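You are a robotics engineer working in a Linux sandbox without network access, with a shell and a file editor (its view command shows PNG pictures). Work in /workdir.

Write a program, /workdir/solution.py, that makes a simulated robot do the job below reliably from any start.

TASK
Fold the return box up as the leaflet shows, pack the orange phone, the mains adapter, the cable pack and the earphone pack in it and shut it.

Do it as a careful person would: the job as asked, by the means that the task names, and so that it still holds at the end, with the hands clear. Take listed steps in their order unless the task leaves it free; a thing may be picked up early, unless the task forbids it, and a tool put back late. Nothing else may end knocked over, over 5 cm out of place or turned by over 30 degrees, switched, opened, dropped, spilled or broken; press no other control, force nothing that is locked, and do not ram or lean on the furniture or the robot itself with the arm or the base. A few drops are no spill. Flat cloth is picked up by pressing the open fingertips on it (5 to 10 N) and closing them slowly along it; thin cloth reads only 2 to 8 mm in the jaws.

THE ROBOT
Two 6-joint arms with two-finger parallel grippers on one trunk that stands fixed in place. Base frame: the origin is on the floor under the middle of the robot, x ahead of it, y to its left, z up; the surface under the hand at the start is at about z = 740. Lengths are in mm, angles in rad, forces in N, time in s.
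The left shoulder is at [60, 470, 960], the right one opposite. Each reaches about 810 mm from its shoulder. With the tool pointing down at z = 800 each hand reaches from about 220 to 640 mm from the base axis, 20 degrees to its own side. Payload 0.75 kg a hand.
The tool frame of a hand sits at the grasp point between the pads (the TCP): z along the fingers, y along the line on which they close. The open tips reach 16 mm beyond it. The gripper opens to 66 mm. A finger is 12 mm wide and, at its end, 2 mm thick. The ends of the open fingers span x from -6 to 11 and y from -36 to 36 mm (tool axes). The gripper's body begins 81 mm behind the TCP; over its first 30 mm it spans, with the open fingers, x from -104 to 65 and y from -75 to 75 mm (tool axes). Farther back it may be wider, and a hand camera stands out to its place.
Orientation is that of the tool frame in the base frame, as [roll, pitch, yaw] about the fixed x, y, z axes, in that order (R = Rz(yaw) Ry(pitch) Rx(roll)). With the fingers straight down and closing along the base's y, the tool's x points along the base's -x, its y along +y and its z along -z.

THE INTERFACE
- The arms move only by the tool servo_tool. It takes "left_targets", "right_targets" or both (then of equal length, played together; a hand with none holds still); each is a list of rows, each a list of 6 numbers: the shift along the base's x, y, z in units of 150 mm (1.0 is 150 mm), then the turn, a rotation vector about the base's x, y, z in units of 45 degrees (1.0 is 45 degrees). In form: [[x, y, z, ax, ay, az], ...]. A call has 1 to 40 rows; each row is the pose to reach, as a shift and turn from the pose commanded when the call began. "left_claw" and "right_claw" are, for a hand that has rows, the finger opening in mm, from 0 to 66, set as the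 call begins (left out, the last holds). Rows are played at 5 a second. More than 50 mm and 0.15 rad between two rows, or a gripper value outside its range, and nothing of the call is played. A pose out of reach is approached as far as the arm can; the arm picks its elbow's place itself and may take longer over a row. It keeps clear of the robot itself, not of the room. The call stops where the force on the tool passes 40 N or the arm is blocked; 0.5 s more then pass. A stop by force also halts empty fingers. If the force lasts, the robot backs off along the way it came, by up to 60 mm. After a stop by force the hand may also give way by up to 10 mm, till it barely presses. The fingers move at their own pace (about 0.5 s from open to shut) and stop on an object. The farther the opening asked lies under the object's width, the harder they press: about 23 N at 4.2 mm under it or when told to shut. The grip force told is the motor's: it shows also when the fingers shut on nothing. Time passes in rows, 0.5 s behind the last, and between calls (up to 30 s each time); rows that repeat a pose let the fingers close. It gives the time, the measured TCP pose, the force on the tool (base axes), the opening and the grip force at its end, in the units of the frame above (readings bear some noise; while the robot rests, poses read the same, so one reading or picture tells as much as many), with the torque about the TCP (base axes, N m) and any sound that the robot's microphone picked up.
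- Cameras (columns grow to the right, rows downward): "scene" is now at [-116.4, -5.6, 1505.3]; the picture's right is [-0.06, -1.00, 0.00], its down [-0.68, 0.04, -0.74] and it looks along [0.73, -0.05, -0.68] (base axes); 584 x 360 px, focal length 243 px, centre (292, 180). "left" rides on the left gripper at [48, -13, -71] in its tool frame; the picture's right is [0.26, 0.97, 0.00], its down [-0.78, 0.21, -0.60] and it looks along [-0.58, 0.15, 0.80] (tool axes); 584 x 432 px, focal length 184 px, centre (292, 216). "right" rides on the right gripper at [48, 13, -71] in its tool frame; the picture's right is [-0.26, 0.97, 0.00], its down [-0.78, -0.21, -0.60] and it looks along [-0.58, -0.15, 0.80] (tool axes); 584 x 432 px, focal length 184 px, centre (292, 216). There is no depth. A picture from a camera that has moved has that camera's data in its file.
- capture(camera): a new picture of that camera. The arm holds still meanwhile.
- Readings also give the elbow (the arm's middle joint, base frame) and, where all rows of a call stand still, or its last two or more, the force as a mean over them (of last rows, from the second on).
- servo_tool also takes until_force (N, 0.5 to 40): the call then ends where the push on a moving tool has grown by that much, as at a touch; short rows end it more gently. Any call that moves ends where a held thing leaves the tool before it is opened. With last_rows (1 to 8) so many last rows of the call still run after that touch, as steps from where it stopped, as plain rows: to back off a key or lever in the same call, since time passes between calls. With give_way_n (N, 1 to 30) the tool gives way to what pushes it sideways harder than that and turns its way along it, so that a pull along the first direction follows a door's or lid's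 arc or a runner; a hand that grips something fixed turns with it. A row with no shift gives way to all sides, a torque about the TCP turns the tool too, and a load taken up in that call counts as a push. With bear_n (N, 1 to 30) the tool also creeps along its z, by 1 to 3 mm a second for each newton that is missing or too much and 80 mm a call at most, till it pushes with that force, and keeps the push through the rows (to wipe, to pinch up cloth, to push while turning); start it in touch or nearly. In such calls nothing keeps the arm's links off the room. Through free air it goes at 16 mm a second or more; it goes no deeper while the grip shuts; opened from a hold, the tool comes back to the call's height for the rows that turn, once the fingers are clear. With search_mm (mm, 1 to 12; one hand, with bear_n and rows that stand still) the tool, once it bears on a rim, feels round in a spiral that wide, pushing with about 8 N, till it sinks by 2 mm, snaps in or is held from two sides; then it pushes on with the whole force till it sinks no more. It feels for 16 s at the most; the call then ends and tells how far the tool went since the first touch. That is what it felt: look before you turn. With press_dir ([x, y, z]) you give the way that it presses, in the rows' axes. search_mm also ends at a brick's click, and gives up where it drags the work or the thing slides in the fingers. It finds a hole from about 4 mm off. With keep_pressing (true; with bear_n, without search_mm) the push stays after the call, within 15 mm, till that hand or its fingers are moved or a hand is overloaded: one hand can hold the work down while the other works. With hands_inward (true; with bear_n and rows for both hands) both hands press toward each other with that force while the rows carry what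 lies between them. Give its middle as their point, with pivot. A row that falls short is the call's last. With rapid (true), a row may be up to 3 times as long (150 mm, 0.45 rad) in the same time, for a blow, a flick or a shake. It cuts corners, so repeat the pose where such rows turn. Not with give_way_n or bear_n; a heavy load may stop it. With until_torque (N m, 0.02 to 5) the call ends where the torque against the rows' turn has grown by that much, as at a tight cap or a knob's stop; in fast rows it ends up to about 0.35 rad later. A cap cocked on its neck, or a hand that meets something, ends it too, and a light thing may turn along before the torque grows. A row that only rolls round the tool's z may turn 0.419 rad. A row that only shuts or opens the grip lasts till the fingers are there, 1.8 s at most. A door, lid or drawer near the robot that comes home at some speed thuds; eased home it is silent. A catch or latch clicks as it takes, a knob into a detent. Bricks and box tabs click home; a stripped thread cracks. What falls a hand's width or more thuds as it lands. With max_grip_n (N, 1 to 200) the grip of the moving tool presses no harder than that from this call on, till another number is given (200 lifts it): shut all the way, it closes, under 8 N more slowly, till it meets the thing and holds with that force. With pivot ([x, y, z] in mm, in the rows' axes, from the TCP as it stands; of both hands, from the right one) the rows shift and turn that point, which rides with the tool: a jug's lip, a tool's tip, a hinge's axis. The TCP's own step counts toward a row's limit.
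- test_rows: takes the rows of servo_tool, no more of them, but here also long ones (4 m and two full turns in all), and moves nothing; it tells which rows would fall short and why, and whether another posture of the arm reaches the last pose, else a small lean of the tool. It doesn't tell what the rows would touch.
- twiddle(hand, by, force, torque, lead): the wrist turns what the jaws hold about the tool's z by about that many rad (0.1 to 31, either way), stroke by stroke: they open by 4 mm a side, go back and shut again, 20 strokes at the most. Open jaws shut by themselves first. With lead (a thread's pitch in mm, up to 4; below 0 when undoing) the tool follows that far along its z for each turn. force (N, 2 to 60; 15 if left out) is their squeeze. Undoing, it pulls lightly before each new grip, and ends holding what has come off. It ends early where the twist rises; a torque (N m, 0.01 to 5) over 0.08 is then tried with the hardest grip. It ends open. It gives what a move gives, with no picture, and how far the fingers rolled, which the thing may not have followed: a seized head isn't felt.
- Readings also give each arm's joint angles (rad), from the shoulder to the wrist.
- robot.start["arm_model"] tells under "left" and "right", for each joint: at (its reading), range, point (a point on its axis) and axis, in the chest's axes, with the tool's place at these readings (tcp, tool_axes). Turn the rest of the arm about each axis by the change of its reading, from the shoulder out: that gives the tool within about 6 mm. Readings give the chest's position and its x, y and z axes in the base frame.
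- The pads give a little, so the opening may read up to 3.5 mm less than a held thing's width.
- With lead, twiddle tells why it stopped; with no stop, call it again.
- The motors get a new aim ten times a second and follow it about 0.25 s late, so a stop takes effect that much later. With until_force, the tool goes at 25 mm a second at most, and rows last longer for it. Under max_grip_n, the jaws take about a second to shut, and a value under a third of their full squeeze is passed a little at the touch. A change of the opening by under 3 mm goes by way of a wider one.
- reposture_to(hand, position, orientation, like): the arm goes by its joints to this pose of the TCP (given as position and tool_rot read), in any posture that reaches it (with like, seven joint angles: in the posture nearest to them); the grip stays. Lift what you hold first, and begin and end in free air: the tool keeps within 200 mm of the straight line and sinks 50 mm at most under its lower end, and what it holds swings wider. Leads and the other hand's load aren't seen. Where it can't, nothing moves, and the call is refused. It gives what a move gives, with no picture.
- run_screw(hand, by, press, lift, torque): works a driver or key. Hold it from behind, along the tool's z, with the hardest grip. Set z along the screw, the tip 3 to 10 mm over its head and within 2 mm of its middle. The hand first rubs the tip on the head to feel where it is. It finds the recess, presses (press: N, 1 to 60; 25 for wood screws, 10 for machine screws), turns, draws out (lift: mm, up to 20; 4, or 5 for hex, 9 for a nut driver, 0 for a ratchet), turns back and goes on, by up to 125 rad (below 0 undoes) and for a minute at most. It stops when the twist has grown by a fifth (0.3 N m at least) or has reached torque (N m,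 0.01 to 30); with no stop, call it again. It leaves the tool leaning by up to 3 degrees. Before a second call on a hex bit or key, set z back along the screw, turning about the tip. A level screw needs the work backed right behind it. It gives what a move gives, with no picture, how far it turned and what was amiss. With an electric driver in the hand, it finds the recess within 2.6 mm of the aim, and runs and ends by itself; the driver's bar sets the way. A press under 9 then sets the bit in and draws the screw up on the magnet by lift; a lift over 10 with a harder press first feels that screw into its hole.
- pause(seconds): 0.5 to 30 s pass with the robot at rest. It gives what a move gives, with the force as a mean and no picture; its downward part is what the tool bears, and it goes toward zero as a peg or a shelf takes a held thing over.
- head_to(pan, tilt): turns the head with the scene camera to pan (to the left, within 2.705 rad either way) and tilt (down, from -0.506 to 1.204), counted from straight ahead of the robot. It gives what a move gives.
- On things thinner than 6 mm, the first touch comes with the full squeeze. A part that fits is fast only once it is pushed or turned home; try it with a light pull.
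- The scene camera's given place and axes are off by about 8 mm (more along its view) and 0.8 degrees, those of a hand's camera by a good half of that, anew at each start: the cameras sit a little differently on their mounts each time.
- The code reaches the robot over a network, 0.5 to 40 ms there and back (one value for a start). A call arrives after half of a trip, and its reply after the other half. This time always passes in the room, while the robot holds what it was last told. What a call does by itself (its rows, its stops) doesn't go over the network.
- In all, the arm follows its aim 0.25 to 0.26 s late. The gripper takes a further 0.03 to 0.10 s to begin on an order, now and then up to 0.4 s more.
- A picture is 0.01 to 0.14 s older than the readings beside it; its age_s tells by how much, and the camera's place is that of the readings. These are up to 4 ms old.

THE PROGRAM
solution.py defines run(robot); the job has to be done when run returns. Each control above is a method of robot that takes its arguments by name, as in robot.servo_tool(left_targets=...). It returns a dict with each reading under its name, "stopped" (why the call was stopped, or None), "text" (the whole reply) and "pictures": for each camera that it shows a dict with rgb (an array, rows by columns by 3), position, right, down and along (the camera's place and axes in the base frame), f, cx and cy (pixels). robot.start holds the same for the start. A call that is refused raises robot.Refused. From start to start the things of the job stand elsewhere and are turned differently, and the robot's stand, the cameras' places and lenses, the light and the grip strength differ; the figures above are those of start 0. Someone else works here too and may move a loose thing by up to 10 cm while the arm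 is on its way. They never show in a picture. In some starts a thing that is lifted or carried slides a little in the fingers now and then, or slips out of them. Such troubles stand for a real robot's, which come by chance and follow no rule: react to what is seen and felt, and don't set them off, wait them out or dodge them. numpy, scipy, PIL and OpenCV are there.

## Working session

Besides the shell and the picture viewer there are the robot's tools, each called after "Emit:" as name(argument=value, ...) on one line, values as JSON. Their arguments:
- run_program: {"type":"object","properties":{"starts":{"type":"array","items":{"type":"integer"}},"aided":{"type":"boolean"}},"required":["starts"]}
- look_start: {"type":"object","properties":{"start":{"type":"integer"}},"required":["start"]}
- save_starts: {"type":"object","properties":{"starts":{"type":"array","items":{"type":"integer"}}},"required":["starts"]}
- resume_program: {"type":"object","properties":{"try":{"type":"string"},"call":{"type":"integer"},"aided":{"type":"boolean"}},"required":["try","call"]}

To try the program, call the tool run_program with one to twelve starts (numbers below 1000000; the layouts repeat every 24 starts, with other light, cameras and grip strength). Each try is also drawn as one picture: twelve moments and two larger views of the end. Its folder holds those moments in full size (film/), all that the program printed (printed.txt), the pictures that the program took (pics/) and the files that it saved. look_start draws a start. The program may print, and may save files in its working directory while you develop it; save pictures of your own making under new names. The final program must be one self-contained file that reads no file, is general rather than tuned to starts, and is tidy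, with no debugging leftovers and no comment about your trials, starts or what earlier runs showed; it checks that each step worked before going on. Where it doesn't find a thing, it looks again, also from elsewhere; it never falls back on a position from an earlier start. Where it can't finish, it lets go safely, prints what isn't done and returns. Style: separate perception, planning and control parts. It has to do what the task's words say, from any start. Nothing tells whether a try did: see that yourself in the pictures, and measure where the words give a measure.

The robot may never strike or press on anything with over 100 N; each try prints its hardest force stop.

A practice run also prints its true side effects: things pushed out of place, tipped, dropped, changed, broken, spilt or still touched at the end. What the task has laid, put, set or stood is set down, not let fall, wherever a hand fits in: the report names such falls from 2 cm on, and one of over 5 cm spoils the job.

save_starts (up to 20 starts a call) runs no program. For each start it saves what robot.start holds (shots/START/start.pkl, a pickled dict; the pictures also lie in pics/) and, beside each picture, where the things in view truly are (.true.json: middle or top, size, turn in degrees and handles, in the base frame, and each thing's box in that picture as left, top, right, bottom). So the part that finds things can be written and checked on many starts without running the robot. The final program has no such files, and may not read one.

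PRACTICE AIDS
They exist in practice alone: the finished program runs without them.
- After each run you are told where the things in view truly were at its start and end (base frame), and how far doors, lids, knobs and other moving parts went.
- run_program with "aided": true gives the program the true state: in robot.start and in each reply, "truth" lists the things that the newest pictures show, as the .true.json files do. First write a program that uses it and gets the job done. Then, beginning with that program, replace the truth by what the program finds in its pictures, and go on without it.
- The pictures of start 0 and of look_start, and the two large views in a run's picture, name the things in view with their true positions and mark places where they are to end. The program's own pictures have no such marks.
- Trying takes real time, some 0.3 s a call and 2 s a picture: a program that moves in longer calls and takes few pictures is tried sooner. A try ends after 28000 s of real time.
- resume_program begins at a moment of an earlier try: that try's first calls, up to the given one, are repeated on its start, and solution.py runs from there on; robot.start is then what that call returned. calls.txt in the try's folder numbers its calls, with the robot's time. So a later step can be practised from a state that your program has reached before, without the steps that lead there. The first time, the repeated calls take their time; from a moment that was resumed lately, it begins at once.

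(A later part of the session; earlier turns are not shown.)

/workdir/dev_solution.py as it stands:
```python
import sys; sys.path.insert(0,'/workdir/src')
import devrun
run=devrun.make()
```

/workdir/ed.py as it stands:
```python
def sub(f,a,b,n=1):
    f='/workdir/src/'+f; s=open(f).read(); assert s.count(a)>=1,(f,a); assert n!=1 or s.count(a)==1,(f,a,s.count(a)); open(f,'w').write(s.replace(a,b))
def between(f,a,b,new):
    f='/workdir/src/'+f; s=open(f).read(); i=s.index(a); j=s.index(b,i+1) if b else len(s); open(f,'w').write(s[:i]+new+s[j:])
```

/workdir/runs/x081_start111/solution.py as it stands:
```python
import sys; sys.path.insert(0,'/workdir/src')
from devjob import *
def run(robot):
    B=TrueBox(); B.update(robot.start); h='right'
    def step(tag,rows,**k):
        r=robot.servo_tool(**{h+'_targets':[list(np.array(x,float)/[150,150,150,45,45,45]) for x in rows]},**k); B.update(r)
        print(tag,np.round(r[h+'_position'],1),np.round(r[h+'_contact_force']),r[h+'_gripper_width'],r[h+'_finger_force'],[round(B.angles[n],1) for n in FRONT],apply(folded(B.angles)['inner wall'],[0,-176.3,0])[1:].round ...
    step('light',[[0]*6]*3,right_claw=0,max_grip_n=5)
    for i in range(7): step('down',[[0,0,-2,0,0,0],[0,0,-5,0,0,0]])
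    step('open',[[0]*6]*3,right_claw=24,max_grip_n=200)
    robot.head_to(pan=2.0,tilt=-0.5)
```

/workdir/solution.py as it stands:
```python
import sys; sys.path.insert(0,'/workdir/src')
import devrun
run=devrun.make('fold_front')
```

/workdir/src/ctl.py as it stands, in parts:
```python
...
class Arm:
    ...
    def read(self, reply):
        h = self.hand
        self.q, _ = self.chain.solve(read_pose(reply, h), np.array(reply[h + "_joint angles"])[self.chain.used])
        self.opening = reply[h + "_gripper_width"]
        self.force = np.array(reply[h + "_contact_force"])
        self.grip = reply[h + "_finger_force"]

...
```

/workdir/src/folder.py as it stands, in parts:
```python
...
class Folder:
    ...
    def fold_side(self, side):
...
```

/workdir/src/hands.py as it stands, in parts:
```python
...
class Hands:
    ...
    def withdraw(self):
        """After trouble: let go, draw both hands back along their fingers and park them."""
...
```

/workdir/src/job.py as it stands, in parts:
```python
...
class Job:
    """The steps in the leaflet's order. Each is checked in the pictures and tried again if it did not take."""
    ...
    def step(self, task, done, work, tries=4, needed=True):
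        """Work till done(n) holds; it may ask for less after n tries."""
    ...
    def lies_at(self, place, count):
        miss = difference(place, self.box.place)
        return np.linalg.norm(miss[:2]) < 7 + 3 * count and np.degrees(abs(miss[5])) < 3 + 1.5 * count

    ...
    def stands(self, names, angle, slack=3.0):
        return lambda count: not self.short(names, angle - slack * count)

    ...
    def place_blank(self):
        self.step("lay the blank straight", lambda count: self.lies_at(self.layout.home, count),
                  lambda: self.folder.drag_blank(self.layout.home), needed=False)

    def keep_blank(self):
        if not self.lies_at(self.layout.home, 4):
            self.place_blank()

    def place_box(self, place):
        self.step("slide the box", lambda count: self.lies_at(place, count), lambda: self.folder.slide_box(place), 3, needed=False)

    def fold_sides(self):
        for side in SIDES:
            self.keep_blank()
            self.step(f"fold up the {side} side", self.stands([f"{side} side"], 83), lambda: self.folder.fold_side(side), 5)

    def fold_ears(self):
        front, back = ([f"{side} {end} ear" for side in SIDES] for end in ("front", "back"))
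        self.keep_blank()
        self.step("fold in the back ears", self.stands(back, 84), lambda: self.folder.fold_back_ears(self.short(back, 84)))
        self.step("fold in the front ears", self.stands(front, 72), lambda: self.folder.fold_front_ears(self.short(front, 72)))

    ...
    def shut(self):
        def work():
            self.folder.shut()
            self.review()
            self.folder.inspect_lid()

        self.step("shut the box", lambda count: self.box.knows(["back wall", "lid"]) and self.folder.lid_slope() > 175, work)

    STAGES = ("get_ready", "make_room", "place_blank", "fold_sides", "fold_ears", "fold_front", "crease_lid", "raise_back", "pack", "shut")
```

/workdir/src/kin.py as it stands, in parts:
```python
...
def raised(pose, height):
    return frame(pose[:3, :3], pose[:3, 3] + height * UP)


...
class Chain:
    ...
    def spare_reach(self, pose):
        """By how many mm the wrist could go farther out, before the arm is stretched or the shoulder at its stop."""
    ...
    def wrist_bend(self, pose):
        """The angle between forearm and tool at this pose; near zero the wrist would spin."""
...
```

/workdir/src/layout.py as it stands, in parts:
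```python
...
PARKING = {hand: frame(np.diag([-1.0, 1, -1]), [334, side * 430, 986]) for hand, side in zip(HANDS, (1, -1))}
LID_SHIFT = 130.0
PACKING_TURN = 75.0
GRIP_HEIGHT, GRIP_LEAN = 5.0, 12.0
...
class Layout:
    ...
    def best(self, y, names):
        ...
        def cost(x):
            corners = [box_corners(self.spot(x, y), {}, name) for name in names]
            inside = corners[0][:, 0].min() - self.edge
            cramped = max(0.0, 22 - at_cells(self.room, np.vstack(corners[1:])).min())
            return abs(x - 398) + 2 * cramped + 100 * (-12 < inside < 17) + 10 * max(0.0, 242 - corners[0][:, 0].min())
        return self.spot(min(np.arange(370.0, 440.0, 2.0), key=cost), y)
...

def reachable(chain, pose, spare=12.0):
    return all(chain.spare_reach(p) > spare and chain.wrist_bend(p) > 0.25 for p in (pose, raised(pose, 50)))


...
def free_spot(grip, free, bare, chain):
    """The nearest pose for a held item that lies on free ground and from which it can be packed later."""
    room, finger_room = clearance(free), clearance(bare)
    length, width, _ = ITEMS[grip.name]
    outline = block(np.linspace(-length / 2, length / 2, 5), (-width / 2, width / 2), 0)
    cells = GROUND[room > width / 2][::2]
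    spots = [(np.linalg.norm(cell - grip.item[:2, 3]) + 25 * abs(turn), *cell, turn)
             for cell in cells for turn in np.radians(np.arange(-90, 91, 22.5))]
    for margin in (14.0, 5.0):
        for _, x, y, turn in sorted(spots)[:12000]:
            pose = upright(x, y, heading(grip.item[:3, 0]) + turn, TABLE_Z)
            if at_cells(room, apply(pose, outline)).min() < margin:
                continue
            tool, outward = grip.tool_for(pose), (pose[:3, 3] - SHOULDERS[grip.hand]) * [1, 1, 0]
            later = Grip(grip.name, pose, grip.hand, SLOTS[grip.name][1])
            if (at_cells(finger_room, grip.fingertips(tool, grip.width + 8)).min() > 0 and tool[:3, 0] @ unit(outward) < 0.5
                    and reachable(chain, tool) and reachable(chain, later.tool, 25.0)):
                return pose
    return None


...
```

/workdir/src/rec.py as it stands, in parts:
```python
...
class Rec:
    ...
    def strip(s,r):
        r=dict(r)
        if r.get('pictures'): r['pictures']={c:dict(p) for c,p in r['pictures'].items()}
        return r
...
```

```bash
cd /workdir && python - <<'E'
from ed import *
sub('layout.py','return abs(x - 398) + 2 * cramped + 100 * (-12 < inside < 17) + 10 * max(0.0, 242 - corners[0][:, 0].min())',
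 'return abs(x - 402) + 2 * cramped + 100 * (-12 < inside < 17) + 10 * max(0.0, NEAREST_EDGE - corners[0][:, 0].min())')
sub('layout.py','LID_SHIFT = 130.0\n','NEAREST_EDGE = 249.0    # nearer than this, a hand at the blank\'s edge would meet the trunk\nLID_SHIFT = 130.0\n')
sub('layout.py','''def reachable(chain, pose, spare=12.0):
    return all(chain.spare_reach(p) > spare and chain.wrist_bend(p) > 0.25 for p in (pose, raised(pose, 50)))''',
'''def reachable(chain, pose, spare=12.0, bend=0.25):
    return all(chain.spare_reach(p) > spare and chain.wrist_bend(p) > bend for p in (pose, raised(pose, 50)))''')
sub('layout.py','reachable(chain, later.tool, 25.0))','reachable(chain, later.tool, 25.0, 0.36))')
between('job.py','    def keep_blank(self):','    def place_box','''    def keep_blank(self, slack=4):
        if not self.lies_at(self.layout.home, slack):
            self.place_blank()

''')
between('job.py','    def fold_sides(self):','    def fold_ears','''    def fold_sides(self):
        def work():
            self.keep_blank(2)
            self.folder.fold_side(side)

        for side in SIDES:
            self.step(f"fold up the {side} side", self.stands([f"{side} side"], 83), work, 5)

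''')
E
cat dry.py | head -60; cat lt.py
```

```text
import sys,pickle,runpy,os,json; sys.path.insert(0,'/workdir/src')
from job import *; import ctl, traceback, job as J
from clash import hand_gap
np.set_printoptions(precision=2,suppress=True,linewidth=200)
def where(): return '>'.join([f.name for f in traceback.extract_stack() if f.filename.endswith(('folder.py','packer.py','hands.py'))])
class Fake:
    class Refused(Exception): pass
    def __init__(s,start):
        s.start=start; s.r=dict(start); s.arm={h:ctl.Arm(start,h) for h in HANDS}; s.n=0; s.w=None
        s.cmd={h:s.arm[h].told for h in HANDS}; s.q={h:s.arm[h].q for h in HANDS}; s.lo={h:[] for h in HANDS}; s.warn={}
    def note(s,kind,v):
        k=(kind,where()); s.warn[k]=min(s.warn.get(k,1e9),v)
    def servo_tool(s,**k):
        s.n+=1; r=dict(s.r); r['stopped']=None; r['heard']='click'
        n=len(k.get('left_targets',k.get('right_targets')))
        for i in sorted(set(list(range(0,n,2))+[n-1])):
            T=[displaced(s.cmd[h],np.array(k[h+'_targets'][i])*ctl.ROW_UNITS) if h+'_targets' in k else s.cmd[h] for h in HANDS]
            w=[k.get(h+'_claw',r[h+'_gripper_width']) for h in HANDS]
            if np.linalg.norm(T[0][:3,3]-T[1][:3,3])<300 and (g:=hand_gap(T[0],w[0],T[1],w[1]))<25: s.note('gap',g)
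            for h,P in zip(HANDS,T):
                c=s.arm[h].chain
                if h+'_targets' not in k: continue
                if c.spare_reach(P)<8: s.note('reach '+h,c.spare_reach(P))
                if c.wrist_bend(P)<.2: s.note('bend '+h,c.wrist_bend(P))
        for h in HANDS:
            if h+'_targets' not in k: continue
            c0=s.cmd[h]; a=s.arm[h]; rows=k[h+'_targets']; assert 1<=len(rows)<=40
            for row in rows:
                s.cmd[h]=displaced(c0,np.array(row)*ctl.ROW_UNITS); s.q[h],_=a.chain.solve(s.cmd[h],s.q[h]); s.lo[h].append(s.q[h])
            q=s.q[h]+a.weight_torques(s.q[h])[0]*np.array([0,2.9,1.5,10,10,0])*1e-3
            P=a.chain.forward(q)[0]; r[h+'_position']=list(P[:3,3]); r[h+'_tool_rot']=list(Rotation.from_matrix(P[:3,:3]).as_euler('xyz')); r[h+'_joint angles']=list(np.insert(q,2,0)); r[h+'_contact_force']=[0,0,23]
            if h+'_claw' in k:
                wh=where(); r[h+'_gripper_width']=k[h+'_claw'] or (9 if 'grip_wall' in wh or 'lock_front' in wh else s.w if 'pick' in wh else 36 if 'prise' in wh else 0)
        s.r=r; return r
    def capture(s,camera): return s.start
    def pause(s,seconds): return s.r
    def head_to(s,**k): return s.r
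def dry(n):
    st=pickle.load(open(f'/workdir/shots/{n}/start.pkl','rb')); f=Fake(st); job=Job(f); e=job.eyes; T={}
    for c in('scene','left','right'): T.update({t['name']:t for t in json.load(open(f'/workdir/shots/{n}/pics/000_{c}.true.json'))['things']})
    e.find_blank(); e.read_table()
    e.items={k:upright(*t['centre'][:2],np.radians(t['yaw']+90*(t['size'][1]>t['size'][0])),TABLE_Z) for k,t in T.items() if k in ITEMS}
    def known(*a):
        for k in CREASES: e.box.expect(k,e.box.angles[k],1.)
        return True
    def see(hand,name): f.w=ITEMS[name][1]; return True
    e.find_blank=e.look=e.find_box=known; e.see_item=see; e.see_held=lambda *a:0.; job.find_loose_items=lambda:None
    ex=e.box.expect; e.box.expect=lambda k,a,s: ex(k,a*(1.6 if 'prise' in where() else 1)+(18 if where().endswith('shut') and s>10 else 0),s)
    put=job.packer.put
    def p(g,pose):
        if pose[2,3]<741: print('  aside',g.name,g.item[:2,3].round(),'->',pose[:2,3].round(),'lean',np.degrees(np.arccos(-g.tool[2,2])).round())
        put(g,pose)
    job.packer.put=p
    try:
        for s in (job.STAGES if len(sys.argv)<5 else ('get_ready','make_room')): getattr(job,s)()
    except Unfinished as x: print('UNFINISHED',x)
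    print(n,f.n,'calls edge',round(job.layout.edge),'home',job.layout.home[0,3],'lid',job.layout.lid[0,3],'q5',[np.abs(np.array(f.lo[h])[:,5]).max().round(2) for h in HANDS])
    for k,v in f.warn.items(): print('    ',*k,round(v,2))
for n in sys.argv[1:]: dry(n)
import pickle,sys,glob,numpy as np,re
sys.path.insert(0,'/workdir/src'); from devjob import *
run=sorted(glob.glob('/workdir/runs/*'))[-1] if sys.argv[1]=='-' else glob.glob('/workdir/runs/'+sys.argv[1]+'*')[0]
l=pickle.load(open(run+'/log.pkl','rb')); a,b=int(sys.argv[2]),int(sys.argv[3]); B=TrueBox(); last={}
for i,(n,k,r) in enumerate(l):
    B.update(r)
    if a<=i<=b and n in('servo_tool','pause'):
        ch=' '.join(f"{abbr(x)}{v:.0f}" for x,v in B.angles.items() if abs(v-last.get(x,0))>1); last=dict(B.angles)
        print(i,len(k.get('left_targets',k.get('right_targets',[]))),*[f"{h[0]}{apply(inverse(B.place)@read_pose(r,h),[4,0,16]).round().astype(int)}F{np.array(r[h+'_contact_force']).round().astype(int)}w{r[h+'_gripper_width']:.0f}/{k.get(h+'_claw','')}g{r[h+'_finger_force']:.0f}".replace('  ',' ') for h in HANDS if h+'_targets' in k],B.place[:2,3].round(),ch,(r['stopped'] or '')[:50])
```

```bash
cd /workdir && sed -n 1,75p src/kin.py; cat src/see.py
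```

```text
import numpy as np
from scipy.spatial.transform import Rotation

HANDS = ("left", "right")
UP = np.array([0.0, 0.0, 1.0])


class Trouble(Exception):
    """A move or a look did not go as planned."""


def unit(v):
    v = np.asarray(v, float)
    return v / np.linalg.norm(v)


def skew(v):
    return np.array([[0, -v[2], v[1]], [v[2], 0, -v[0]], [-v[1], v[0], 0]], float)


def rot(vec):
    """Rotation matrix of a rotation vector."""
    angle = float(np.sqrt(vec[0] ** 2 + vec[1] ** 2 + vec[2] ** 2))
    if angle < 1e-12:
        return np.eye(3)
    k = skew(np.asarray(vec, float) / angle)
    return np.eye(3) + np.sin(angle) * k + (1 - np.cos(angle)) * k @ k


def rotvec(matrix):
    return Rotation.from_matrix(matrix).as_rotvec()


def frame(axes=None, origin=(0, 0, 0)):
    out = np.eye(4)
    if axes is not None:
        out[:3, :3] = axes
    out[:3, 3] = origin
    return out


def inverse(pose):
    return frame(pose[:3, :3].T, -pose[:3, :3].T @ pose[:3, 3])


def apply(pose, points):
    return np.asarray(points, float) @ pose[:3, :3].T + pose[:3, 3]


def turn_about(point, vec):
    axes = rot(vec)
    return frame(axes, np.asarray(point, float) - axes @ point)


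def difference(goal, pose):
    """Shift and turn (base axes) that lead from pose to goal."""
    return np.r_[goal[:3, 3] - pose[:3, 3], rotvec(goal[:3, :3] @ pose[:3, :3].T)]


def displaced(pose, step):
    return frame(rot(step[3:]) @ pose[:3, :3], pose[:3, 3] + step[:3])


def raised(pose, height):
    return frame(pose[:3, :3], pose[:3, 3] + height * UP)


def upright(x, y, yaw, z):
    return frame(rot(UP * yaw), [x, y, z])


def heading(vector):
    return float(np.arctan2(vector[1], vector[0]))


import cv2
from types import SimpleNamespace
from blank import *

CARD_TINT = 0.5
FIRM = 0.05             # a crease that is known to within so many degrees is locked and does not creep
PLATFORM_X = 220.0      # the robot's own platform hides what lies nearer


def camera_frame(picture):
    axes = Rotation.from_matrix(np.c_[picture["right"], picture["down"], picture["along"]]).as_matrix()
    return frame(axes, picture["position"])


def ramp(values, zero, one):
    return np.clip((values - zero) / (one - zero), 0, 1)


def sample(image, pixels):
    """Interpolated values of an image at pixels of any shape."""
    flat = pixels.reshape(-1, 2).astype(np.float32)
    grid = np.resize(flat, (len(flat) // 1024 + 1, 1024, 2)) if len(flat) else np.zeros((1, 1, 2), np.float32)
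    values = cv2.remap(image, grid, None, cv2.INTER_LINEAR, borderMode=cv2.BORDER_REPLICATE)
    return values.reshape(-1, *image.shape[2:])[:len(flat)].reshape(pixels.shape[:-1] + image.shape[2:])


class View:
    """One picture, with maps of its light, its tint against the table's, the card in it and what hides things."""

    def __init__(self, camera, picture):
        self.camera, self.focal = camera, picture["f"]
        self.middle = np.array([picture["cx"], picture["cy"]]) - 0.5
        self.given = self.pose = camera_frame(picture)
        self.rgb = cv2.GaussianBlur(picture["rgb"].astype(np.float32), (0, 0), 0.7) + 6
        self.light = np.log(self.rgb.mean(2))
        self.tint = np.log(self.rgb[..., :2] / self.rgb[..., 2:])

    def on_table(self):
        """Tint and light at the lit places in the table's plane."""
        pixels, depth = self.project(block(np.arange(280, 680, 8), np.arange(-420, 420, 8), TABLE_Z))
        pixels = pixels[self.shows(pixels, depth)]
        light = sample(self.light, pixels)
        return sample(self.tint, pixels)[light > np.log(75)], light[light > np.log(75)]

    def grey(self):
        """The tint of the table, the least warm of the things that fill much of its plane."""
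        tint, _ = self.on_table()
        return np.median(tint[tint[:, 0] < np.percentile(tint[:, 0], 10) + 0.2], axis=0)

    def classify(self, grey, shapes, things):
        self.tint = self.tint - grey.astype(np.float32)
        tint, light = self.on_table()
        self.table_light = np.median(np.r_[light[np.abs(tint).max(1) < 0.06], np.log(130)])
        red, green = self.tint[..., 0], self.tint[..., 1]
        self.warmth = np.clip(red, 0, CARD_TINT) / CARD_TINT
        self.card = ramp(red, 0.15, 0.35) * ramp(red, 1.25, 1.05) * ramp(np.abs(green - 0.6 * red), 0.26, 0.16)
        robot = np.zeros(red.shape, np.uint8)
        for shape in shapes:
            self.fill(robot, shape)
        self.robot = cv2.dilate(robot, np.ones((7, 7), np.uint8)) > 0
        dark = (self.light < np.log(62)) & (red < 0.3) | (self.light < np.log(26))
        self.dark = cv2.morphologyEx(dark.astype(np.float32), cv2.MORPH_OPEN, np.ones((4, 4), np.uint8))
        self.card, self.warmth = self.card * (1 - self.dark), self.warmth * (1 - self.dark)
        hiding = self.dark.astype(np.uint8) & cv2.dilate(robot, np.ones((25, 25), np.uint8))
        for thing in things:
            self.fill(hiding, thing)
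        self.blind = np.maximum(cv2.dilate(hiding, np.ones((3, 3), np.uint8)), self.robot).astype(np.float32)
        self.blind[[0, 1, -2, -1]] = self.blind[:, [0, 1, -2, -1]] = 1

    def project(self, points):
        local = (points - self.pose[:3, 3]) @ self.pose[:3, :3]
        return self.focal * local[..., :2] / np.maximum(local[..., 2:], 1.0) + self.middle, local[..., 2]

    def rays(self, pixels):
        """Directions in the base frame, one unit deep."""
        return np.c_[(pixels - self.middle) / self.focal, np.ones(len(pixels))] @ self.pose[:3, :3].T

    def on_plane(self, pixels, height):
        rays = self.rays(pixels)
        return self.pose[:3, 3] + rays * (height - self.pose[2, 3]) / np.minimum(rays[:, 2:], -1e-6)

    def shows(self, pixels, depth):
        return (depth > 20) & (pixels > 3).all(-1) & (pixels < np.array(self.light.shape[::-1]) - 4).all(-1)

    def fill(self, mask, points):
        """Mark the outline of a convex body."""
        pixels, depth = self.project(points)
        if (depth > 6).sum() > 2:
            hull = cv2.convexHull(np.clip(pixels[depth > 6] * 8, -30000, 30000).round().astype(np.int32))
            cv2.fillConvexPoly(mask, hull, 1, shift=3)


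class Outline:
    """Points along all edges of the blank's panels, and how a camera sees them."""

    def __init__(self, step=6.0):
        self.table_edge = 295.0
        self.sides = np.tile([0.0, 0.0, 1.0], (len(PANELS), 8, 1))
        rows = []
        for index, panel in enumerate(PANELS.values()):
            for k, (a, b) in enumerate(zip(panel.outline, np.roll(panel.outline, -1, 0))):
                along, count = unit(b - a), int(np.linalg.norm(b - a) / step)
                outward = np.array([along[1], -along[0]])
                self.sides[index, k] = [*outward, outward @ a]
                rows += [(*(a + (b - a) * (i + 0.5) / count), 0, *outward, 0, index) for i in range(count)]
        rows = np.array(rows)
        at_tabs = (rows[:, 1] < -176) & (np.abs(rows[:, 0]) > TABS[0]) & (np.abs(rows[:, 0]) < TABS[1])
        rows = rows[~at_tabs]
        self.points, self.outward, self.panel = rows[:, :3], rows[:, 3:6], rows[:, 6].astype(int)
        beyond = np.broadcast_to((self.points + 0.3 * self.outward)[:, :2], (len(PANELS), len(rows), 2))
        self.crease = (self.outside(beyond) < 0).any(0)

    def outside(self, flat):
        """How far points (a set for each panel) lie outside of that panel."""
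        return (flat @ self.sides[:, :, :2].transpose(0, 2, 1) - self.sides[:, None, :, 2]).max(2)

    def depths(self, frames, eye, rays, margin):
        """The depth at which each ray meets each panel; infinite where it misses."""
        origins = ((eye - frames[:, :3, 3])[:, None] @ frames[:, :3, :3])
        ways = rays @ frames[:, :3, :3]
        depth = -origins[..., 2] / np.where(np.abs(ways[..., 2]) < 1e-9, 1e-9, ways[..., 2])
        inside = self.outside(origins[..., :2] + ways[..., :2] * depth[..., None]) < margin
        return np.where(inside & (depth > 0), depth, np.inf)

    def seen(self, view, place, angles, names):
        """The named panels' edges that the view shows, against card, the room (free) or the table (plain)."""
        frames = np.array([place @ f for f in folded(angles).values()])
        chosen = np.isin(self.panel, [i for i, name in enumerate(PANELS) if name in names])
        panel, crease, eye = self.panel[chosen], self.crease[chosen], view.pose[:3, 3]
        axes = frames[panel, :3, :3]
        points = np.einsum("nij,nj->ni", axes, self.points[chosen]) + frames[panel, :3, 3]
        outward = np.einsum("nij,nj->ni", axes, self.outward[chosen])
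        facing = axes[:, :, 2] * np.sign(np.sum(axes[:, :, 2] * (eye - points), 1))[:, None]
        across = np.cross(np.cross(facing, outward), points - eye)
        across *= (np.sign(np.sum(across * outward, 1)) / (np.linalg.norm(across, axis=1) + 1e-9))[:, None]
        normal = (across @ view.pose[:3, :3])[:, :2]
        normal /= np.linalg.norm(normal, axis=1)[:, None] + 1e-9
        pixels, depth = view.project(points)
        scale = view.focal / np.maximum(depth, 20)
        hidden = (self.depths(frames, eye, view.rays(pixels), 1.0) < depth - 5).any(0)
        behind = self.depths(frames, eye, view.rays(pixels + normal * np.maximum(2.5, 5 * scale)[:, None]), 0.0)
        free = np.isinf(behind.min(0))
        ground = frames[behind.argmin(0), :3, 2]
        ground *= np.sign(np.sum(ground * (eye - points), 1))[:, None]
        rim = np.where(crease[:, None], across, facing * np.sign(np.sum(facing * across, 1))[:, None])
        points = points + HALF_CARD * np.where(free[:, None], rim, facing)
        pixels, depth = view.project(points)
        keep = view.shows(pixels, depth) & ~hidden & (free | (np.sum(ground * facing, 1) < 0.9))
        keep &= np.maximum(sample(view.blind, pixels), sample(view.blind, pixels + 2.5 * normal)) < 0.5
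        keep &= (points[:, 0] > PLATFORM_X + 6) & (sample(view.dark, pixels - 4 * normal) < 0.5)
        error = np.hypot(np.where(free, 0.4, 0.8), scale * np.where(free, np.where(crease, 0.9, 0.4), 1.4))
        slope = across * (scale / (np.sum(normal * (across @ view.pose[:3, :3])[:, :2], 1) + 1e-9))[:, None]
        x, y, _ = view.on_plane(pixels, TABLE_Z).T
        plain = free & (x > self.table_edge + 12) & (x < 560) & (np.abs(y) < 440)
        parts = dict(points=points, pixels=pixels, normal=normal, slope=slope, free=free, plain=plain, error=error, panel=panel)
        return SimpleNamespace(**{key: value[keep] for key, value in parts.items()})


def edge_strength(view, edges, shifts):
    """For each edge point and each shift along its normal: how much it looks like its kind of edge, 0 to 1."""
    def read(image, offset):
        return sample(image, edges.pixels[:, None] + (shifts + offset)[..., None] * edges.normal[:, None])

    inner, outer = read(view.card, -2.0), read(view.card, 2.5)
    against_room = (read(view.warmth, -1.0) - read(view.warmth, 1.0)) * (inner > 0.5) * (outer < 0.5)
    against_card = np.tanh(5 * np.abs(read(view.light, -1.0) - read(view.light, 1.0))) * (inner > 0.5) * (outer > 0.5)
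    clear = np.maximum(read(view.blind, -2.0), read(view.blind, 2.5)) < 0.5
    return np.maximum(against_room * edges.free[:, None], against_card * ~edges.plain[:, None]) * clear


def match_edges(view, edges, reach):
    """How far each edge truly lies along its normal, and whether it was found within reach."""
    step = 0.5 if reach.max() < 10 else 1.0
    shifts = np.arange(-reach.max() - step, reach.max() + 1.5 * step, step)
    strength = edge_strength(view, edges, shifts[None])
    peaks = (strength[:, 1:-1] >= strength[:, :-2]) & (strength[:, 1:-1] >= strength[:, 2:])
    weights = np.maximum(1 - 0.6 * (shifts[1:-1] / reach[:, None]) ** 2, 0) * (np.abs(shifts[1:-1]) <= reach[:, None])
    best = (strength[:, 1:-1] * peaks * weights).argmax(1)
    rows = np.arange(len(best))
    before, top, after = (strength[rows, best + k] for k in range(3))
    between = np.clip(0.5 * (before - after) / np.minimum(before - 2 * top + after, -1e-6), -0.5, 0.5)
    return shifts[best + 1] + step * between, (top * peaks[rows, best] * (weights[rows, best] > 0)) > 0.2


def finger_outline(sign):
    """Points on the rim of an open finger's end as its camera sees it, in tool axes, and the rim's direction."""
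    rims = (((9.05, 34.4, 16), (15.6, 46.1, -14), 10), ((8, 33, 16), (0.2, 33, 16), 6),
            ((-0.85, 33, 16), (-10.45, 35.35, -14), 10))
    points = [a + np.subtract(b, a) * t for a, b, count in rims for t in np.linspace(0.1, 0.8, count)]
    ways = [unit(np.subtract(b, a)) for a, b, count in rims for _ in range(count)]
    return np.array(points) * [1, sign, 1], np.array(ways) * [1, sign, 1]


def match_finger(view, tool, sign):
    """Rim points of one finger, their normals in the picture, and how far along those the rim truly lies."""
    points, ways = finger_outline(sign)
    points, ways = apply(tool, points), ways @ tool[:3, :3].T
    pixels = view.project(points)[0]
    normal = (view.project(points + ways)[0] - pixels)[:, ::-1] * [1, -1]
    inward = view.project(apply(tool, [3, 35 * sign, 6]))[0] - pixels
    normal *= (-np.sign(np.sum(normal * inward, 1)) / np.linalg.norm(normal, axis=1))[:, None]
    moves = block(np.arange(-20, 21), np.arange(-20, 21), 0)[:, None, :2]
    contrast = sample(view.light, pixels + moves + 2 * normal) - sample(view.light, pixels + moves - 2 * normal)
    move = moves[np.tanh(3 * contrast).sum(1).argmax(), 0]
    shifts = np.arange(-3, 3.01, 0.25)
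    line = (pixels + move)[:, None] + shifts[:, None] * normal[:, None]
    rise = np.exp(sample(view.light, line + 0.7 * normal[:, None])) - np.exp(sample(view.light, line - 0.7 * normal[:, None]))
    weights = np.maximum(rise - 0.6 * rise.max(1)[:, None], 0) + 1e-9
    clear = rise.max(1) > 15
    return points[clear], normal[clear], (normal @ move + weights @ shifts / weights.sum(1))[clear]


class Tracker:
    """Kalman filter over the arms' joint errors, the cameras' mounts, the box's place and its crease angles."""

    JOINTS = {"left": slice(0, 6), "right": slice(6, 12)}
    MOUNT = {"left": slice(12, 18), "right": slice(18, 24), "scene": slice(24, 30)}
    SHAKE, PLACE, ANGLES = slice(30, 36), slice(36, 39), slice(39, 39 + len(CREASES))
    KNOWN = 6.0

    def __init__(self, start, arms):
        self.arms, self.outline, self.greys, self.mirror = arms, Outline(), {}, 1.0
        self.mounts = {h: inverse(read_pose(start, h)) @ camera_frame(start["pictures"][h]) for h in HANDS}
        self.finger_fits, self.last_known = {hand: 0 for hand in HANDS}, {name: 0.0 for name in CREASES}
        hand = [2.7, 2.7, 4.3, 0.006, 0.006, 0.006]
        self.shake = np.array([0.7] * 3 + [0.003] * 3)
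        self.state = np.zeros(self.ANGLES.stop)
        self.doubt = np.diag(np.r_[[0.012, 0.015, 0.02, 0.03, 0.03, 0.03] * 2, hand, hand, 1.8 * np.array(hand),
                                   self.shake, 10, 10, 0.05, [0.004] * len(CREASES)] ** 2)

    @property
    def place(self):
        return self.place_at(self.state[self.PLACE])

    @property
    def angles(self):
        return dict(zip(CREASES, np.degrees(self.state[self.ANGLES])))

    def place_at(self, spot):
        """The blank's frame at x, y and a heading of its lid; mirrored so that x is the near side."""
        axes = rot(UP * (spot[2] - np.pi / 2)) @ np.diag([self.mirror, 1, 1])
        return frame(axes, [*spot[:2], TABLE_Z + HALF_CARD])

    def spread(self, name):
        index = self.ANGLES.start + CREASES.index(name)
        return np.degrees(np.sqrt(self.doubt[index, index]))

    def knows(self, names):
        return all(self.spread(name) < self.KNOWN for name in names)

    def reset(self, part, values, spreads):
        self.state[part] = values
        self.doubt[part, :] = self.doubt[:, part] = 0
        self.doubt[part, part] = np.diag(np.square(spreads))

    def expect(self, name, angle, spread):
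        """A crease was worked and should now stand at about this angle."""
        index = self.ANGLES.start + CREASES.index(name)
        if self.knows([name]):
            self.last_known[name] = self.angles[name]
        self.reset(slice(index, index + 1), np.radians(angle), np.radians([spread]))

    def mistrust(self):
        """The work was broken off: the creases that were not seen since may still be as they were."""
        for name, angle in self.angles.items():
            if not self.knows([name]):
                former = self.last_known[name]
                self.expect(name, (angle + former) / 2, max(abs(angle - former) / 4 + 8, self.spread(name)))

    def loosen(self, shift):
        """The box may have slid by about so many mm, and its creases and the joints' errors may have crept."""
        self.doubt[self.PLACE, self.PLACE] += np.diag(np.square([shift, shift, shift / 170]))
        self.doubt[:12, :12] += np.diag(np.tile([0.0004] * 3 + [0.0012] * 3, 2) ** 2)
        creeping = [angle > 3 and FIRM < self.spread(name) < 3.5 for name, angle in self.angles.items()]
        self.doubt[self.ANGLES, self.ANGLES] += np.diag(np.radians(1.5) ** 2 * np.array(creeping))

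    def moved_to(self, place, shift):
        self.reset(self.PLACE, [*place[:2, 3], np.arctan2(place[1, 1], place[0, 1])], [shift, shift, shift / 170])

    def aim(self, view):
        """Give the view its true pose; return how that pose changes with the state."""
        change, mount, shake = np.zeros((6, len(self.state))), self.state[self.MOUNT[view.camera]], self.state[self.SHAKE]
        pose = view.given
        if view.camera in HANDS:
            chain, links = self.arms[view.camera].chain, []
            tool = chain.forward(view.joints + self.state[self.JOINTS[view.camera]], links)[0]
            pose = tool @ self.mounts[view.camera]
            change[:, self.JOINTS[view.camera]] = np.vstack([np.cross(links[1], pose[:3, 3] - links[0]).T, links[1].T])
        change[:, self.MOUNT[view.camera]] = np.kron(np.eye(2), pose[:3, :3])
        change[:, self.SHAKE] = np.eye(6)
        view.pose = displaced(pose @ frame(rot(mount[3:]), mount[:3]), shake)
        return change

    def view(self, camera, picture, things=()):
        """Prepare a picture; things are bodies that may hide the box."""
        view = View(camera, picture)
        self.reset(self.SHAKE, 0.0, self.shake * (1 if camera not in HANDS or self.arms[camera].free else 2.5))
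        if camera in HANDS:
            arm = self.arms[camera]
            view.joints = arm.chain.solve(view.given @ inverse(self.mounts[camera]), arm.q)[0]
        self.aim(view)
        if camera not in self.greys:
            self.greys[camera] = view.grey()
        shapes = [shape for h in HANDS if h != camera for shape in self.arms[h].shapes()]
        if camera in HANDS:
            if self.finger_fits[camera] < 4 and self.arms[camera].opening > 65:
                self.fit_fingers(view)
            shapes += [apply(self.tool(view), part) for part in hand_parts(self.arms[camera].opening)[:2]]
        view.classify(self.greys[camera], shapes, things)
        return view

    def tool(self, view):
        """The pose of the tool that carries this view's camera."""
        mount = self.state[self.MOUNT[view.camera]]
        return view.pose @ inverse(self.mounts[view.camera] @ frame(rot(mount[3:]), mount[:3]))

    def fit_fingers(self, view):
        """The open fingertips show how the camera sits on its mount."""
        points, normal, shifts = (np.concatenate(part) for part in zip(*[match_finger(view, self.tool(view), s) for s in (-1, 1)]))
        if len(points) < 48:
            return
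        local = apply(inverse(view.pose), points)
        slope = np.c_[normal, -np.sum(normal * local[:, :2], 1) / local[:, 2]] * view.focal / local[:, 2:]
        rows = np.zeros((len(points), len(self.state)))
        rows[:, self.MOUNT[view.camera]] = -np.c_[slope, np.cross(local, slope)]
        gain = self.doubt @ rows.T @ np.linalg.inv(rows @ self.doubt @ rows.T + 1.2 ** 2 * np.eye(len(rows)))
        if np.std(rows @ gain @ shifts - shifts) < 0.45:
            self.state += gain @ shifts
            if self.finger_fits[view.camera]:
                self.doubt -= gain @ rows @ self.doubt
            self.finger_fits[view.camera] += 1
            self.aim(view)

    def slopes(self, view, edges, change):
        """How far each edge moves along its normal with each part of the state."""
        slope, place = edges.slope, self.place
        rows = -np.c_[slope, np.cross(edges.points - view.pose[:3, 3], slope)] @ change
        rows[:, self.PLACE] = np.c_[slope[:, :2], np.cross(edges.points - place[:3, 3], slope)[:, 2]]
        frames, names = folded(self.angles), np.array(list(PANELS))[edges.panel]
        for index, name in enumerate(CREASES):
            pose, moves = place @ frames[name], np.isin(names, carried_by(name))
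            lever = edges.points[moves] - apply(pose, PANELS[name].hinge)
            axis = self.mirror * pose[:3, :3] @ PANELS[name].axis
            rows[moves, self.ANGLES.start + index] = np.cross(lever, slope[moves]) @ axis
        return rows

    def refine(self, view, names):
        """Fit the named panels' edges; return the number of free edge points in sight and the share that fit."""
        prior, firmness = self.state.copy(), np.linalg.inv(self.doubt)
        doubt, count, share = self.doubt, 0, 0.0
        for shrink in (1.0, 0.6, 0.35, 0.2, 0.1, 0.0):
            change = self.aim(view)
            edges = self.outline.seen(view, self.place, self.angles, names)
            if len(edges.free) < 12:
                break
            rows = self.slopes(view, edges, change)
            unsure = np.minimum(2.5 * np.sqrt(np.sum(rows @ self.doubt * rows, 1)), 30.0) * shrink
            shifts, found = match_edges(view, edges, np.minimum(unsure + 1.5 + 2 * edges.error, 32.0))
            found &= edges.free | (unsure < 5)
            step = np.zeros(len(prior))
            for width in (1.0, 0.5, 0.3, 0.3):
                miss = (rows @ step - shifts) / (2 * edges.error + width * unsure)
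                weights = found / (2.2 * edges.error + 0.2 * unsure) ** 2 / (1 + miss ** 2) ** 2
                doubt = np.linalg.inv(rows.T @ (rows * weights[:, None]) + firmness)
                step = doubt @ (rows.T @ (weights * shifts) - firmness @ (self.state - prior))
            self.state += step
            fits = found & (np.abs(rows @ step - shifts) < 0.5 + 2 * edges.error)
            count = (edges.plain | fits & edges.free).sum()
            share = (fits & edges.free).sum() / max(count, 1)
        self.aim(view)
        return SimpleNamespace(doubt=(doubt + doubt.T) / 2, count=count, share=share)

    def support(self, view, angles, names, sways):
        """How well the picture bears out the named panels at these angles, with the state off by the best of sways."""
        edges = self.outline.seen(view, self.place, angles, names)
        if not len(edges.free):
            return 0.0
        moves = self.slopes(view, edges, self.aim(view)) @ sways.T
        shifts = moves[..., None] + np.outer(0.4 + edges.error, [-1.4, -0.7, 0, 0.7, 1.4])[:, None]
        strength = edge_strength(view, edges, shifts.reshape(len(moves), -1)).reshape(shifts.shape)
        strength = (ramp(strength, 0.1, 0.5) * [0.6, 0.9, 1, 0.9, 0.6]).max(2)
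        within = edges.pixels[:, None] + edges.normal[:, None] * (moves - 1.5 - edges.error[:, None])[..., None]
        scores = np.where(edges.free[:, None], strength - 0.4, 0.7 * strength - 0.3) - 0.6 * (1 - sample(view.card, within))
        return float(scores.sum(0).max())

    def sways(self, doubt, count=160):
        """Errors that the box's and the camera's poses may well have."""
        poses = slice(0, self.ANGLES.start)
        sways = np.zeros((count, len(self.state)))
        sways[1:, poses] = np.random.default_rng(0).normal(size=(count - 1, poses.stop)) @ np.linalg.cholesky(doubt[poses, poses]).T
        return sways

    def search(self, view, name, sways):
        """Try all angles that a crease may have, and take the best one if it stands out."""
        angle, spread = self.angles[name], self.spread(name)
        names = [n for n in carried_by(name) if n == name or self.spread(n) < self.KNOWN]
        step = np.degrees(2.0 / max(PANELS[n].length for n in names))
        tries = np.arange(max(-35.0 if "ear" in name.split() else -1.0, angle - 3 * spread), min(170.0, angle + 3 * spread), step)
        scores = np.array([self.support(view, {**self.angles, name: a}, names, sways) for a in tries])
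        scores -= 0.8 * ((tries - angle) / spread) ** 2
        best = scores.argmax()
        rivals = np.r_[scores[np.abs(tries - tries[best]) > 13], -1.0]
        self.note = (name, tries[best], scores[best], rivals.max())  # dev
        if scores[best] > 2.5 and scores[best] > rivals.max() + 2.0:
            self.expect(name, tries[best], 4.0)

    def search_lid(self, view):
        """Try the back wall's and the lid's angles together; a shut lid shows few edges, but an open one many."""
        names, sways = ["back wall", "lid"], self.sways(self.doubt, 1)
        tries = [(wall, slope - wall) for wall in range(35, 90, 6) for slope in np.arange(wall, wall + 94.0, 1.5)]
        best = max(tries, key=lambda pair: self.support(view, {**self.angles, **dict(zip(names, pair))}, names, sways))
        for name, angle in zip(names, best):
            self.expect(name, angle, 4.0)

    def known_panels(self):
        loose = [n for name in CREASES if self.spread(name) > self.KNOWN for n in carried_by(name)]
        return [name for name in PANELS if name not in loose]

    def update(self, view):
        """Take in a picture. Return whether the box is where the filter has it; None if too little is in sight."""
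        before = self.state.copy(), self.doubt.copy()
        if len(self.known_panels()) < len(PANELS):
            sways = self.sways(2 * self.refine(view, self.known_panels()).doubt + 0.1 * self.doubt)
            if view.camera == "scene" and min(self.spread("back wall"), self.spread("lid")) > 2 * self.KNOWN:
                self.search_lid(view)
            for name in CREASES:
                if self.spread(name) > self.KNOWN and PANELS[name].parent in self.known_panels():
                    self.search(view, name, sways)
            self.state[:self.ANGLES.start] = before[0][:self.ANGLES.start]
        fit = self.refine(view, self.known_panels())
        self.fit = fit  # dev
        if fit.count < 15 or fit.share < 0.6:
            self.state, self.doubt = before
            self.aim(view)
            return None if fit.count < 15 else False
        self.doubt = fit.doubt
        return True

    def best_spot(self, view, spot, span, turn, step):
        """The place near spot where the box's outline best parts card from the rest, and its score."""
        edges = self.outline.seen(view, self.place_at(spot), self.angles, self.known_panels())
        every = np.flatnonzero(edges.free)[::2]
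        out = edges.slope[every] / np.linalg.norm(edges.slope[every], axis=1)[:, None]
        probes = np.r_[edges.points[every] - step * out, edges.points[every] + step * out] - [*spot[:2], 0]
        signs = np.repeat([1.0, -1.0], len(every)) / max(len(every), 1)
        shifts = block(np.arange(-span, span + 1, step), np.arange(-span, span + 1, step), 0) + [*spot[:2], 0]
        card = (view.card - 0.5) * (1 - view.blind)
        best = (-1.0, spot)
        for angle in np.arange(-turn, turn + 1e-3, step / 170):
            scores = sample(card, view.project(shifts[:, None] + probes @ rot(UP * angle).T)[0]) @ signs
            if scores.max() > best[0]:
                best = (scores.max(), np.r_[shifts[scores.argmax(), :2], spot[2] + angle])
        return best

    def find(self, view, spots, span, turn):
        """Search a scene picture for the box around the given spots; tell whether it was found."""
        rough = [self.best_spot(view, spot, span, turn, 14.0)[1] for spot in spots]
        _, spot = max((self.best_spot(view, spot, 20, 0.12, 5.0) for spot in rough), key=lambda found: found[0])
        before = self.state.copy(), self.doubt.copy()
        self.reset(self.PLACE, spot, [8.0, 8.0, 0.05])
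        if self.update(view):
            return True
        self.state, self.doubt = before
        return False

    def find_blank(self, view):
        spots = [np.array([400.0, -60 * side, side * np.pi / 2]) for side in (-1, 1)]
        if not self.find(view, spots, 168, 0.9):
            return False
        self.mirror = -np.sign(np.sin(self.state[self.PLACE][2]))
        return True
```

```bash
cd /workdir && cat src/things.py; grep -n "# dev" src/*.py | cut -c1-120
```

```text
from see import *

CELL = 4.0
LEAST_MARKED = {"orange phone": 0.18, "mains adapter": 0.5, "cable pack": 0.12, "earphone pack": 0.04}
GROUND = np.stack(np.meshgrid(np.arange(170, 820, CELL), np.arange(-620, 620, CELL), indexing="ij"), -1)


def from_above(view, image, height=TABLE_Z):
    """An image as it lies on the ground grid at this height; zero where the view does not reach."""
    pixels, depth = view.project(np.dstack([GROUND, np.full(GROUND.shape[:2], height)]))
    return sample(image.astype(np.float32), pixels) * view.shows(pixels, depth)


def local_light(view, size):
    """How much lighter each pixel is than its surroundings, which are some times size (pixels) wide."""
    light = np.where(view.robot, view.table_light, view.light).astype(np.float32)
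    small = cv2.resize(light, None, fx=min(5 / size, 1.0), fy=min(5 / size, 1.0), interpolation=cv2.INTER_AREA)
    around = cv2.medianBlur((small * 40).round().astype(np.uint8), 13).astype(np.float32) / 40
    return view.light - cv2.resize(around, light.shape[::-1])


def item_colours(view, name, size, on_table):
    """How much each pixel has the colour that marks this item, and how much any of its colours."""
    red, green, light = view.tint[..., 0], view.tint[..., 1], local_light(view, size)
    dark = ramp(light, -0.25, -0.55)
    white = ramp(light, 0.04, 0.18) * ramp(np.abs(red), 0.3, 0.2)
    black = dark if on_table else ramp(view.light - view.table_light, 0.0, -0.3)
    black = (black * ramp(np.abs(view.tint).max(2), 0.26, 0.16) * ~view.robot).astype(np.float32)
    print_wide = cv2.getStructuringElement(cv2.MORPH_ELLIPSE, (2 * int(min(size, 90) / 8) + 1,) * 2)
    mark, other = {
        "orange phone": (ramp(red, 0.55, 0.75) * ramp(green - 0.6 * red, 0.03, -0.05), dark),
        "mains adapter": (cv2.morphologyEx(black, cv2.MORPH_CLOSE, print_wide), 0.0),
        "cable pack": (ramp(np.minimum(green - red / 2, green - red), 0.07, 0.2), white),
        "earphone pack": (ramp(np.minimum(red / 2 - green, -green), 0.07, 0.22), white),
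    }[name]
    return (mark * ~view.robot).astype(np.float32), np.maximum(mark, other).astype(np.float32)


class ItemFit:
    """Fits an item's block to a picture, by the steps of colour round its outline and the colours on it."""

    def __init__(self, view, name, floor, distance):
        self.view, self.name, self.size, self.floor = view, name, np.array(ITEMS[name]), floor
        self.mark, self.body = item_colours(view, name, self.size[0] * view.focal / distance, floor == TABLE_Z)
        self.colours = np.dstack([view.light, 1.5 * view.tint]).astype(np.float32)
        self.clear = self.counted = (~view.robot).astype(np.float32)
        self.corners = np.array([(1, -1), (1, 1), (-1, 1), (-1, -1)]) * self.size[:2] / 2

    def rims(self, spots):
        """Pixels on the outline for each spot (x, y, yaw), and their outward normals."""
        cos, sin = np.cos(spots[:, 2:]), np.sin(spots[:, 2:])
        x, y = self.corners.T
        first = np.stack([spots[:, :1] + cos * x - sin * y, spots[:, 1:2] + sin * x + cos * y], -1)
        second = np.roll(first, -1, 1)
        facing = np.sum((second - first)[..., ::-1] * [1, -1] * (self.view.pose[:2, 3] - first), -1) > 0
        height = self.floor + np.where(facing, 0.0, self.size[2])[..., None]
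        a, b = (self.view.project(np.concatenate([p, height], -1))[0] for p in (first, second))
        normal = (b - a)[..., ::-1] * [-1, 1] / (np.linalg.norm(b - a, axis=-1, keepdims=True) + 1e-9)
        return a[:, :, None] + (b - a)[:, :, None] * np.linspace(0.14, 0.86, 7)[:, None], normal[:, :, None]

    def scores(self, spots, width):
        pixels, normal = self.rims(spots)
        inner, outer = pixels - width * normal, pixels + width * normal
        step = np.linalg.norm(sample(self.colours, inner) - sample(self.colours, outer), axis=-1)
        body = sample(self.body, inner - normal) - sample(self.body, outer + normal)
        seen = sample(self.clear, outer) * sample(self.clear, inner) * self.view.shows(pixels, np.inf)
        return np.mean(seen * (step / (step + 0.25) + 0.6 * body) + (1 - seen) * 0.25, axis=(1, 2))

    def best(self, centre, span):
        """The best spot within span of centre, and its score."""
        scale = self.view.focal / self.view.project(np.r_[centre, self.floor])[1]
        step = max(span / 7, 3.0)
        shifts = np.arange(-span, span + 1, step)
        spots = block(centre[0] + shifts, centre[1] + shifts, np.arange(0, np.pi, 0.13))
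        scores = self.scores(spots, max(1.0, 0.7 * step * scale))
        found = []
        for _ in range(3):
            spot, size = spots[scores.argmax()], np.array([step, step, 0.13])
            scores[np.abs(np.sin(spots[:, 2] - spot[2])) < 0.45] = -1
            for _ in range(5):
                size /= 2
                tries = spot + block(*[np.arange(-2, 3)] * 3) * size
                near = self.scores(tries, max(0.9, size[0] * scale))
                spot = tries[near.argmax()]
            found.append((near.max(), spot))
        return max(found, key=lambda pair: pair[0])

    def marked(self, spot):
        """The shares of the block's picture, and of a ring round it, that have the item's colour."""
        masks = np.zeros((3, *self.mark.shape), np.uint8)
        for mask, margin in zip(masks, (0, 5, 18)):
            self.view.fill(mask, item_corners(self.name, upright(*spot, self.floor), margin))
        return [np.sum(self.mark * mask) / max(np.sum(self.counted * mask), 0.6 * mask.sum(), 1) for mask in (masks[0], masks[2] > masks[1])]


def find_item(view, name, allowed, pixels, floor, former=None):
    """The item's pose, if the view shows it in the allowed cells and pixels. In the box it has no rivals."""
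    length, _, height = ITEMS[name]
    fit = ItemFit(view, name, floor, np.linalg.norm(np.r_[GROUND[allowed].mean(0), floor] - view.pose[:3, 3]))
    fit.mark *= pixels
    fit.counted = fit.clear * pixels
    view.raw = []  # dev
    marks = from_above(view, fit.mark, floor + height / 2)
    blobs = cv2.GaussianBlur(marks, (0, 0), 0.25 * length / CELL) - cv2.GaussianBlur(marks, (0, 0), 0.7 * length / CELL)
    blobs *= allowed
    searches, found = [], []
    while len(searches) < 5 and blobs.max() > 0.02:
        centre = GROUND[np.unravel_index(blobs.argmax(), blobs.shape)]
        blobs[np.linalg.norm(GROUND - centre, axis=2) < length] = 0
        searches.append((centre, max(21.0, 0.38 * length)))
    if former is not None and at_cells(allowed, former[:3, 3]):
        searches.append((former[:2, 3], 12.0))
    for centre, span in searches:
        score, spot = fit.best(centre, span)
        inside, around = fit.marked(spot)
        view.raw.append((score, inside, around, spot))  # dev
        if inside > LEAST_MARKED[name] * (1.0 if floor == TABLE_Z else 0.6):
            stayed = former is not None and np.linalg.norm(spot[:2] - former[:2, 3]) < 9
            found.append((score - 0.8 * around + 0.18 * stayed, spot))
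    view.note = [round(float(s), 2) for s, _ in found] or getattr(view, 'note', '')  # dev
    view.found = found  # dev
    score, spot = max(found, key=lambda pair: pair[0], default=(0.0, None))
    least = 0.62 if floor > TABLE_Z or view.camera in HANDS else 0.88 if name == "mains adapter" else 0.75
    return upright(*spot, floor) if score > least else None


def slid_by(view, name, pose):
    """How far a held item lies along its length from where it should be."""
    shifts = np.arange(-26.0, 26.5, 1.0)
    spots = np.c_[pose[:2, 3] + shifts[:, None] * pose[:2, 0], np.full(len(shifts), heading(pose[:3, 0]))]
    scores = ItemFit(view, name, pose[2, 3], np.linalg.norm(pose[:3, 3] - view.pose[:3, 3])).scores(spots, 2.5)
    return shifts[scores.argmax()] if scores.max() > max(0.45, scores[np.abs(shifts) < 5].max() + 0.1) else 0.0


def footprint(points, margin=0.0):
    """The ground cells within margin of the points' convex outline."""
    mask = np.zeros(GROUND.shape[:2], np.uint8)
    cells = (np.asarray(points)[:, :2] - GROUND[0, 0])[:, ::-1] / CELL
    cv2.fillConvexPoly(mask, cv2.convexHull((cells * 8).round().astype(np.int32)), 1, shift=3)
    return clearance(mask == 0) <= margin if margin else mask > 0


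def clearance(free):
    """For each ground cell, the distance to the nearest one that is not free."""
    return cv2.distanceTransform(free.astype(np.uint8), cv2.DIST_L2, 5) * CELL


def at_cells(grid, points):
    return sample(grid.astype(np.float32), (np.asarray(points)[..., :2] - GROUND[0, 0])[..., ::-1] / CELL)


def box_footprint(places, angles, margin):
    """The ground cells within margin of the box at any of these places."""
    covered = np.any([footprint(box_corners(place, angles, name)) for place in places for name in PANELS], 0)
    return clearance(~covered) <= margin


class Table:
    """What a scene view shows of the table round the box: its top, its bare parts and its front edge."""

    def __init__(self, view, beside, former=None):
        light = cv2.GaussianBlur(view.light, (0, 0), 0.8)
        rough = np.hypot(cv2.Sobel(light, cv2.CV_32F, 1, 0), cv2.Sobel(light, cv2.CV_32F, 0, 1)) / 8
        tint = np.abs(cv2.GaussianBlur(view.tint, (0, 0), 1.2)).max(2)
        plain = (rough < 0.025) & (tint < 0.06) & (np.abs(light - view.table_light + 0.16) < 0.38) & ~view.robot
        plain = (from_above(view, plain) > 0.5) & (GROUND[..., 0] > PLATFORM_X)
        plain = cv2.morphologyEx(plain.astype(np.uint8), cv2.MORPH_OPEN, np.ones((3, 3), np.uint8))
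        _, labels = cv2.connectedComponents(plain, connectivity=4)
        joined = np.isin(labels, np.flatnonzero(np.bincount(labels[beside & (plain > 0)], minlength=1) > 25))
        if former:
            self.edge, self.top = former.edge, former.top
        else:
            self.edge, right = self.front_edge(view, joined), np.percentile(GROUND[joined][:, 1], 0.3) - 4
            self.top = (GROUND[..., 0] > self.edge) & (GROUND[..., 1] > right) & (GROUND[..., 1] < 540)
        self.bare = self.top & (plain > 0) & (joined | (GROUND[..., 0] < 540))

    @staticmethod
    def front_edge(view, bare):
        lit = from_above(view, view.light - view.table_light + 0.45) > 0
        top = (lit & (clearance(~bare) < 16) & (from_above(view, view.card) < 0.2))[:40, np.abs(GROUND[0, :, 1]) < 380]
        firsts = GROUND[top.argmax(0)[top.any(0)], 0, 0]
        common = firsts[(np.abs(firsts[:, None] - firsts) <= CELL).sum(1).argmax()]
        return float(firsts[np.abs(firsts - common) <= CELL].mean() - CELL / 2)
src/see.py:403:        self.note = (name, tries[best], scores[best], rivals.max())  # dev
src/see.py:431:        self.fit = fit  # dev
src/things.py:102:    view.raw = []  # dev
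src/things.py:116:        view.raw.append((score, inside, around, spot))  # dev
src/things.py:120:    view.note = [round(float(s), 2) for s, _ in found] or getattr(view, 'note', '')  # dev
src/things.py:121:    view.found = found  # dev
```

```bash
cd /workdir && python - <<'E'
from ed import *
between('job.py','    STAGES = ("get_ready"',None,'''    STAGES = ("get_ready", "make_room", "place_blank", "fold_sides", "fold_ears", "fold_front", "crease_lid",
              "raise_back", "pack", "shut")


def run(robot):
    job, stages = Job(robot), list(Job.STAGES)
    try:
        while stages:
            getattr(job, stages[0])()
            stages.pop(0)
    except Exception as reason:
        job.hands.withdraw()
        print(f"Stopped: {reason}. Not done: {', '.join(stages).replace('_', ' ')}.")
    else:
        print("The box is folded, packed and shut.")
''')
E
cat > build.py <<'E'
"""build.py: src -> final.py"""
import re
HEAD='''"""Fold the return box, pack the phone, the adapter, the cable pack and the earphone pack in it, and shut it.

Lengths are in mm and forces in N. Crease angles and leans are in degrees, all other angles in rad.
"""
import re
from types import SimpleNamespace

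import cv2
import numpy as np
from scipy.spatial.transform import Rotation
'''
PARTS=[("Models: poses, the arms, the blank and the items",['kin','blank']),
       ("Perception: the box, the items and the table in the pictures",['see','things','eyes']),
       ("Planning: fingertip paths, grips and places on the table",['plan','layout']),
       ("Control: the soft arms, the hands, and the moves that fold and pack",['ctl','hands','folder','packer']),
       ("The job: its steps and their checks",['job'])]
out=HEAD
for title,files in PARTS:
    out+='\n\n# '+'-'*118+'\n# '+title+'\n# '+'-'*118+'\n'
    for k,f in enumerate(files):
        lines=[l for l in open(f'/workdir/src/{f}.py').read().split('\n') if not re.match(r'(from \S+ )?import ',l) and not l.endswith('# dev')]
        text='\n'.join(lines).strip('\n')
        out+=('\n\n' if k or text.startswith(('class','def')) else '\n')+text+'\n'
open('/workdir/final.py','w').write(out)
L=out.split('\n'); print(len(L),'lines;',sum(len(l)>120 for l in L),'over 120')
E
python build.py && python -c "import final" && python -m pyflakes final.py 2>&1 | head; cp dev_solution.py solution.py
```

```text
2429 lines; 40 over 120
python3.13: No module named pyflakes
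```

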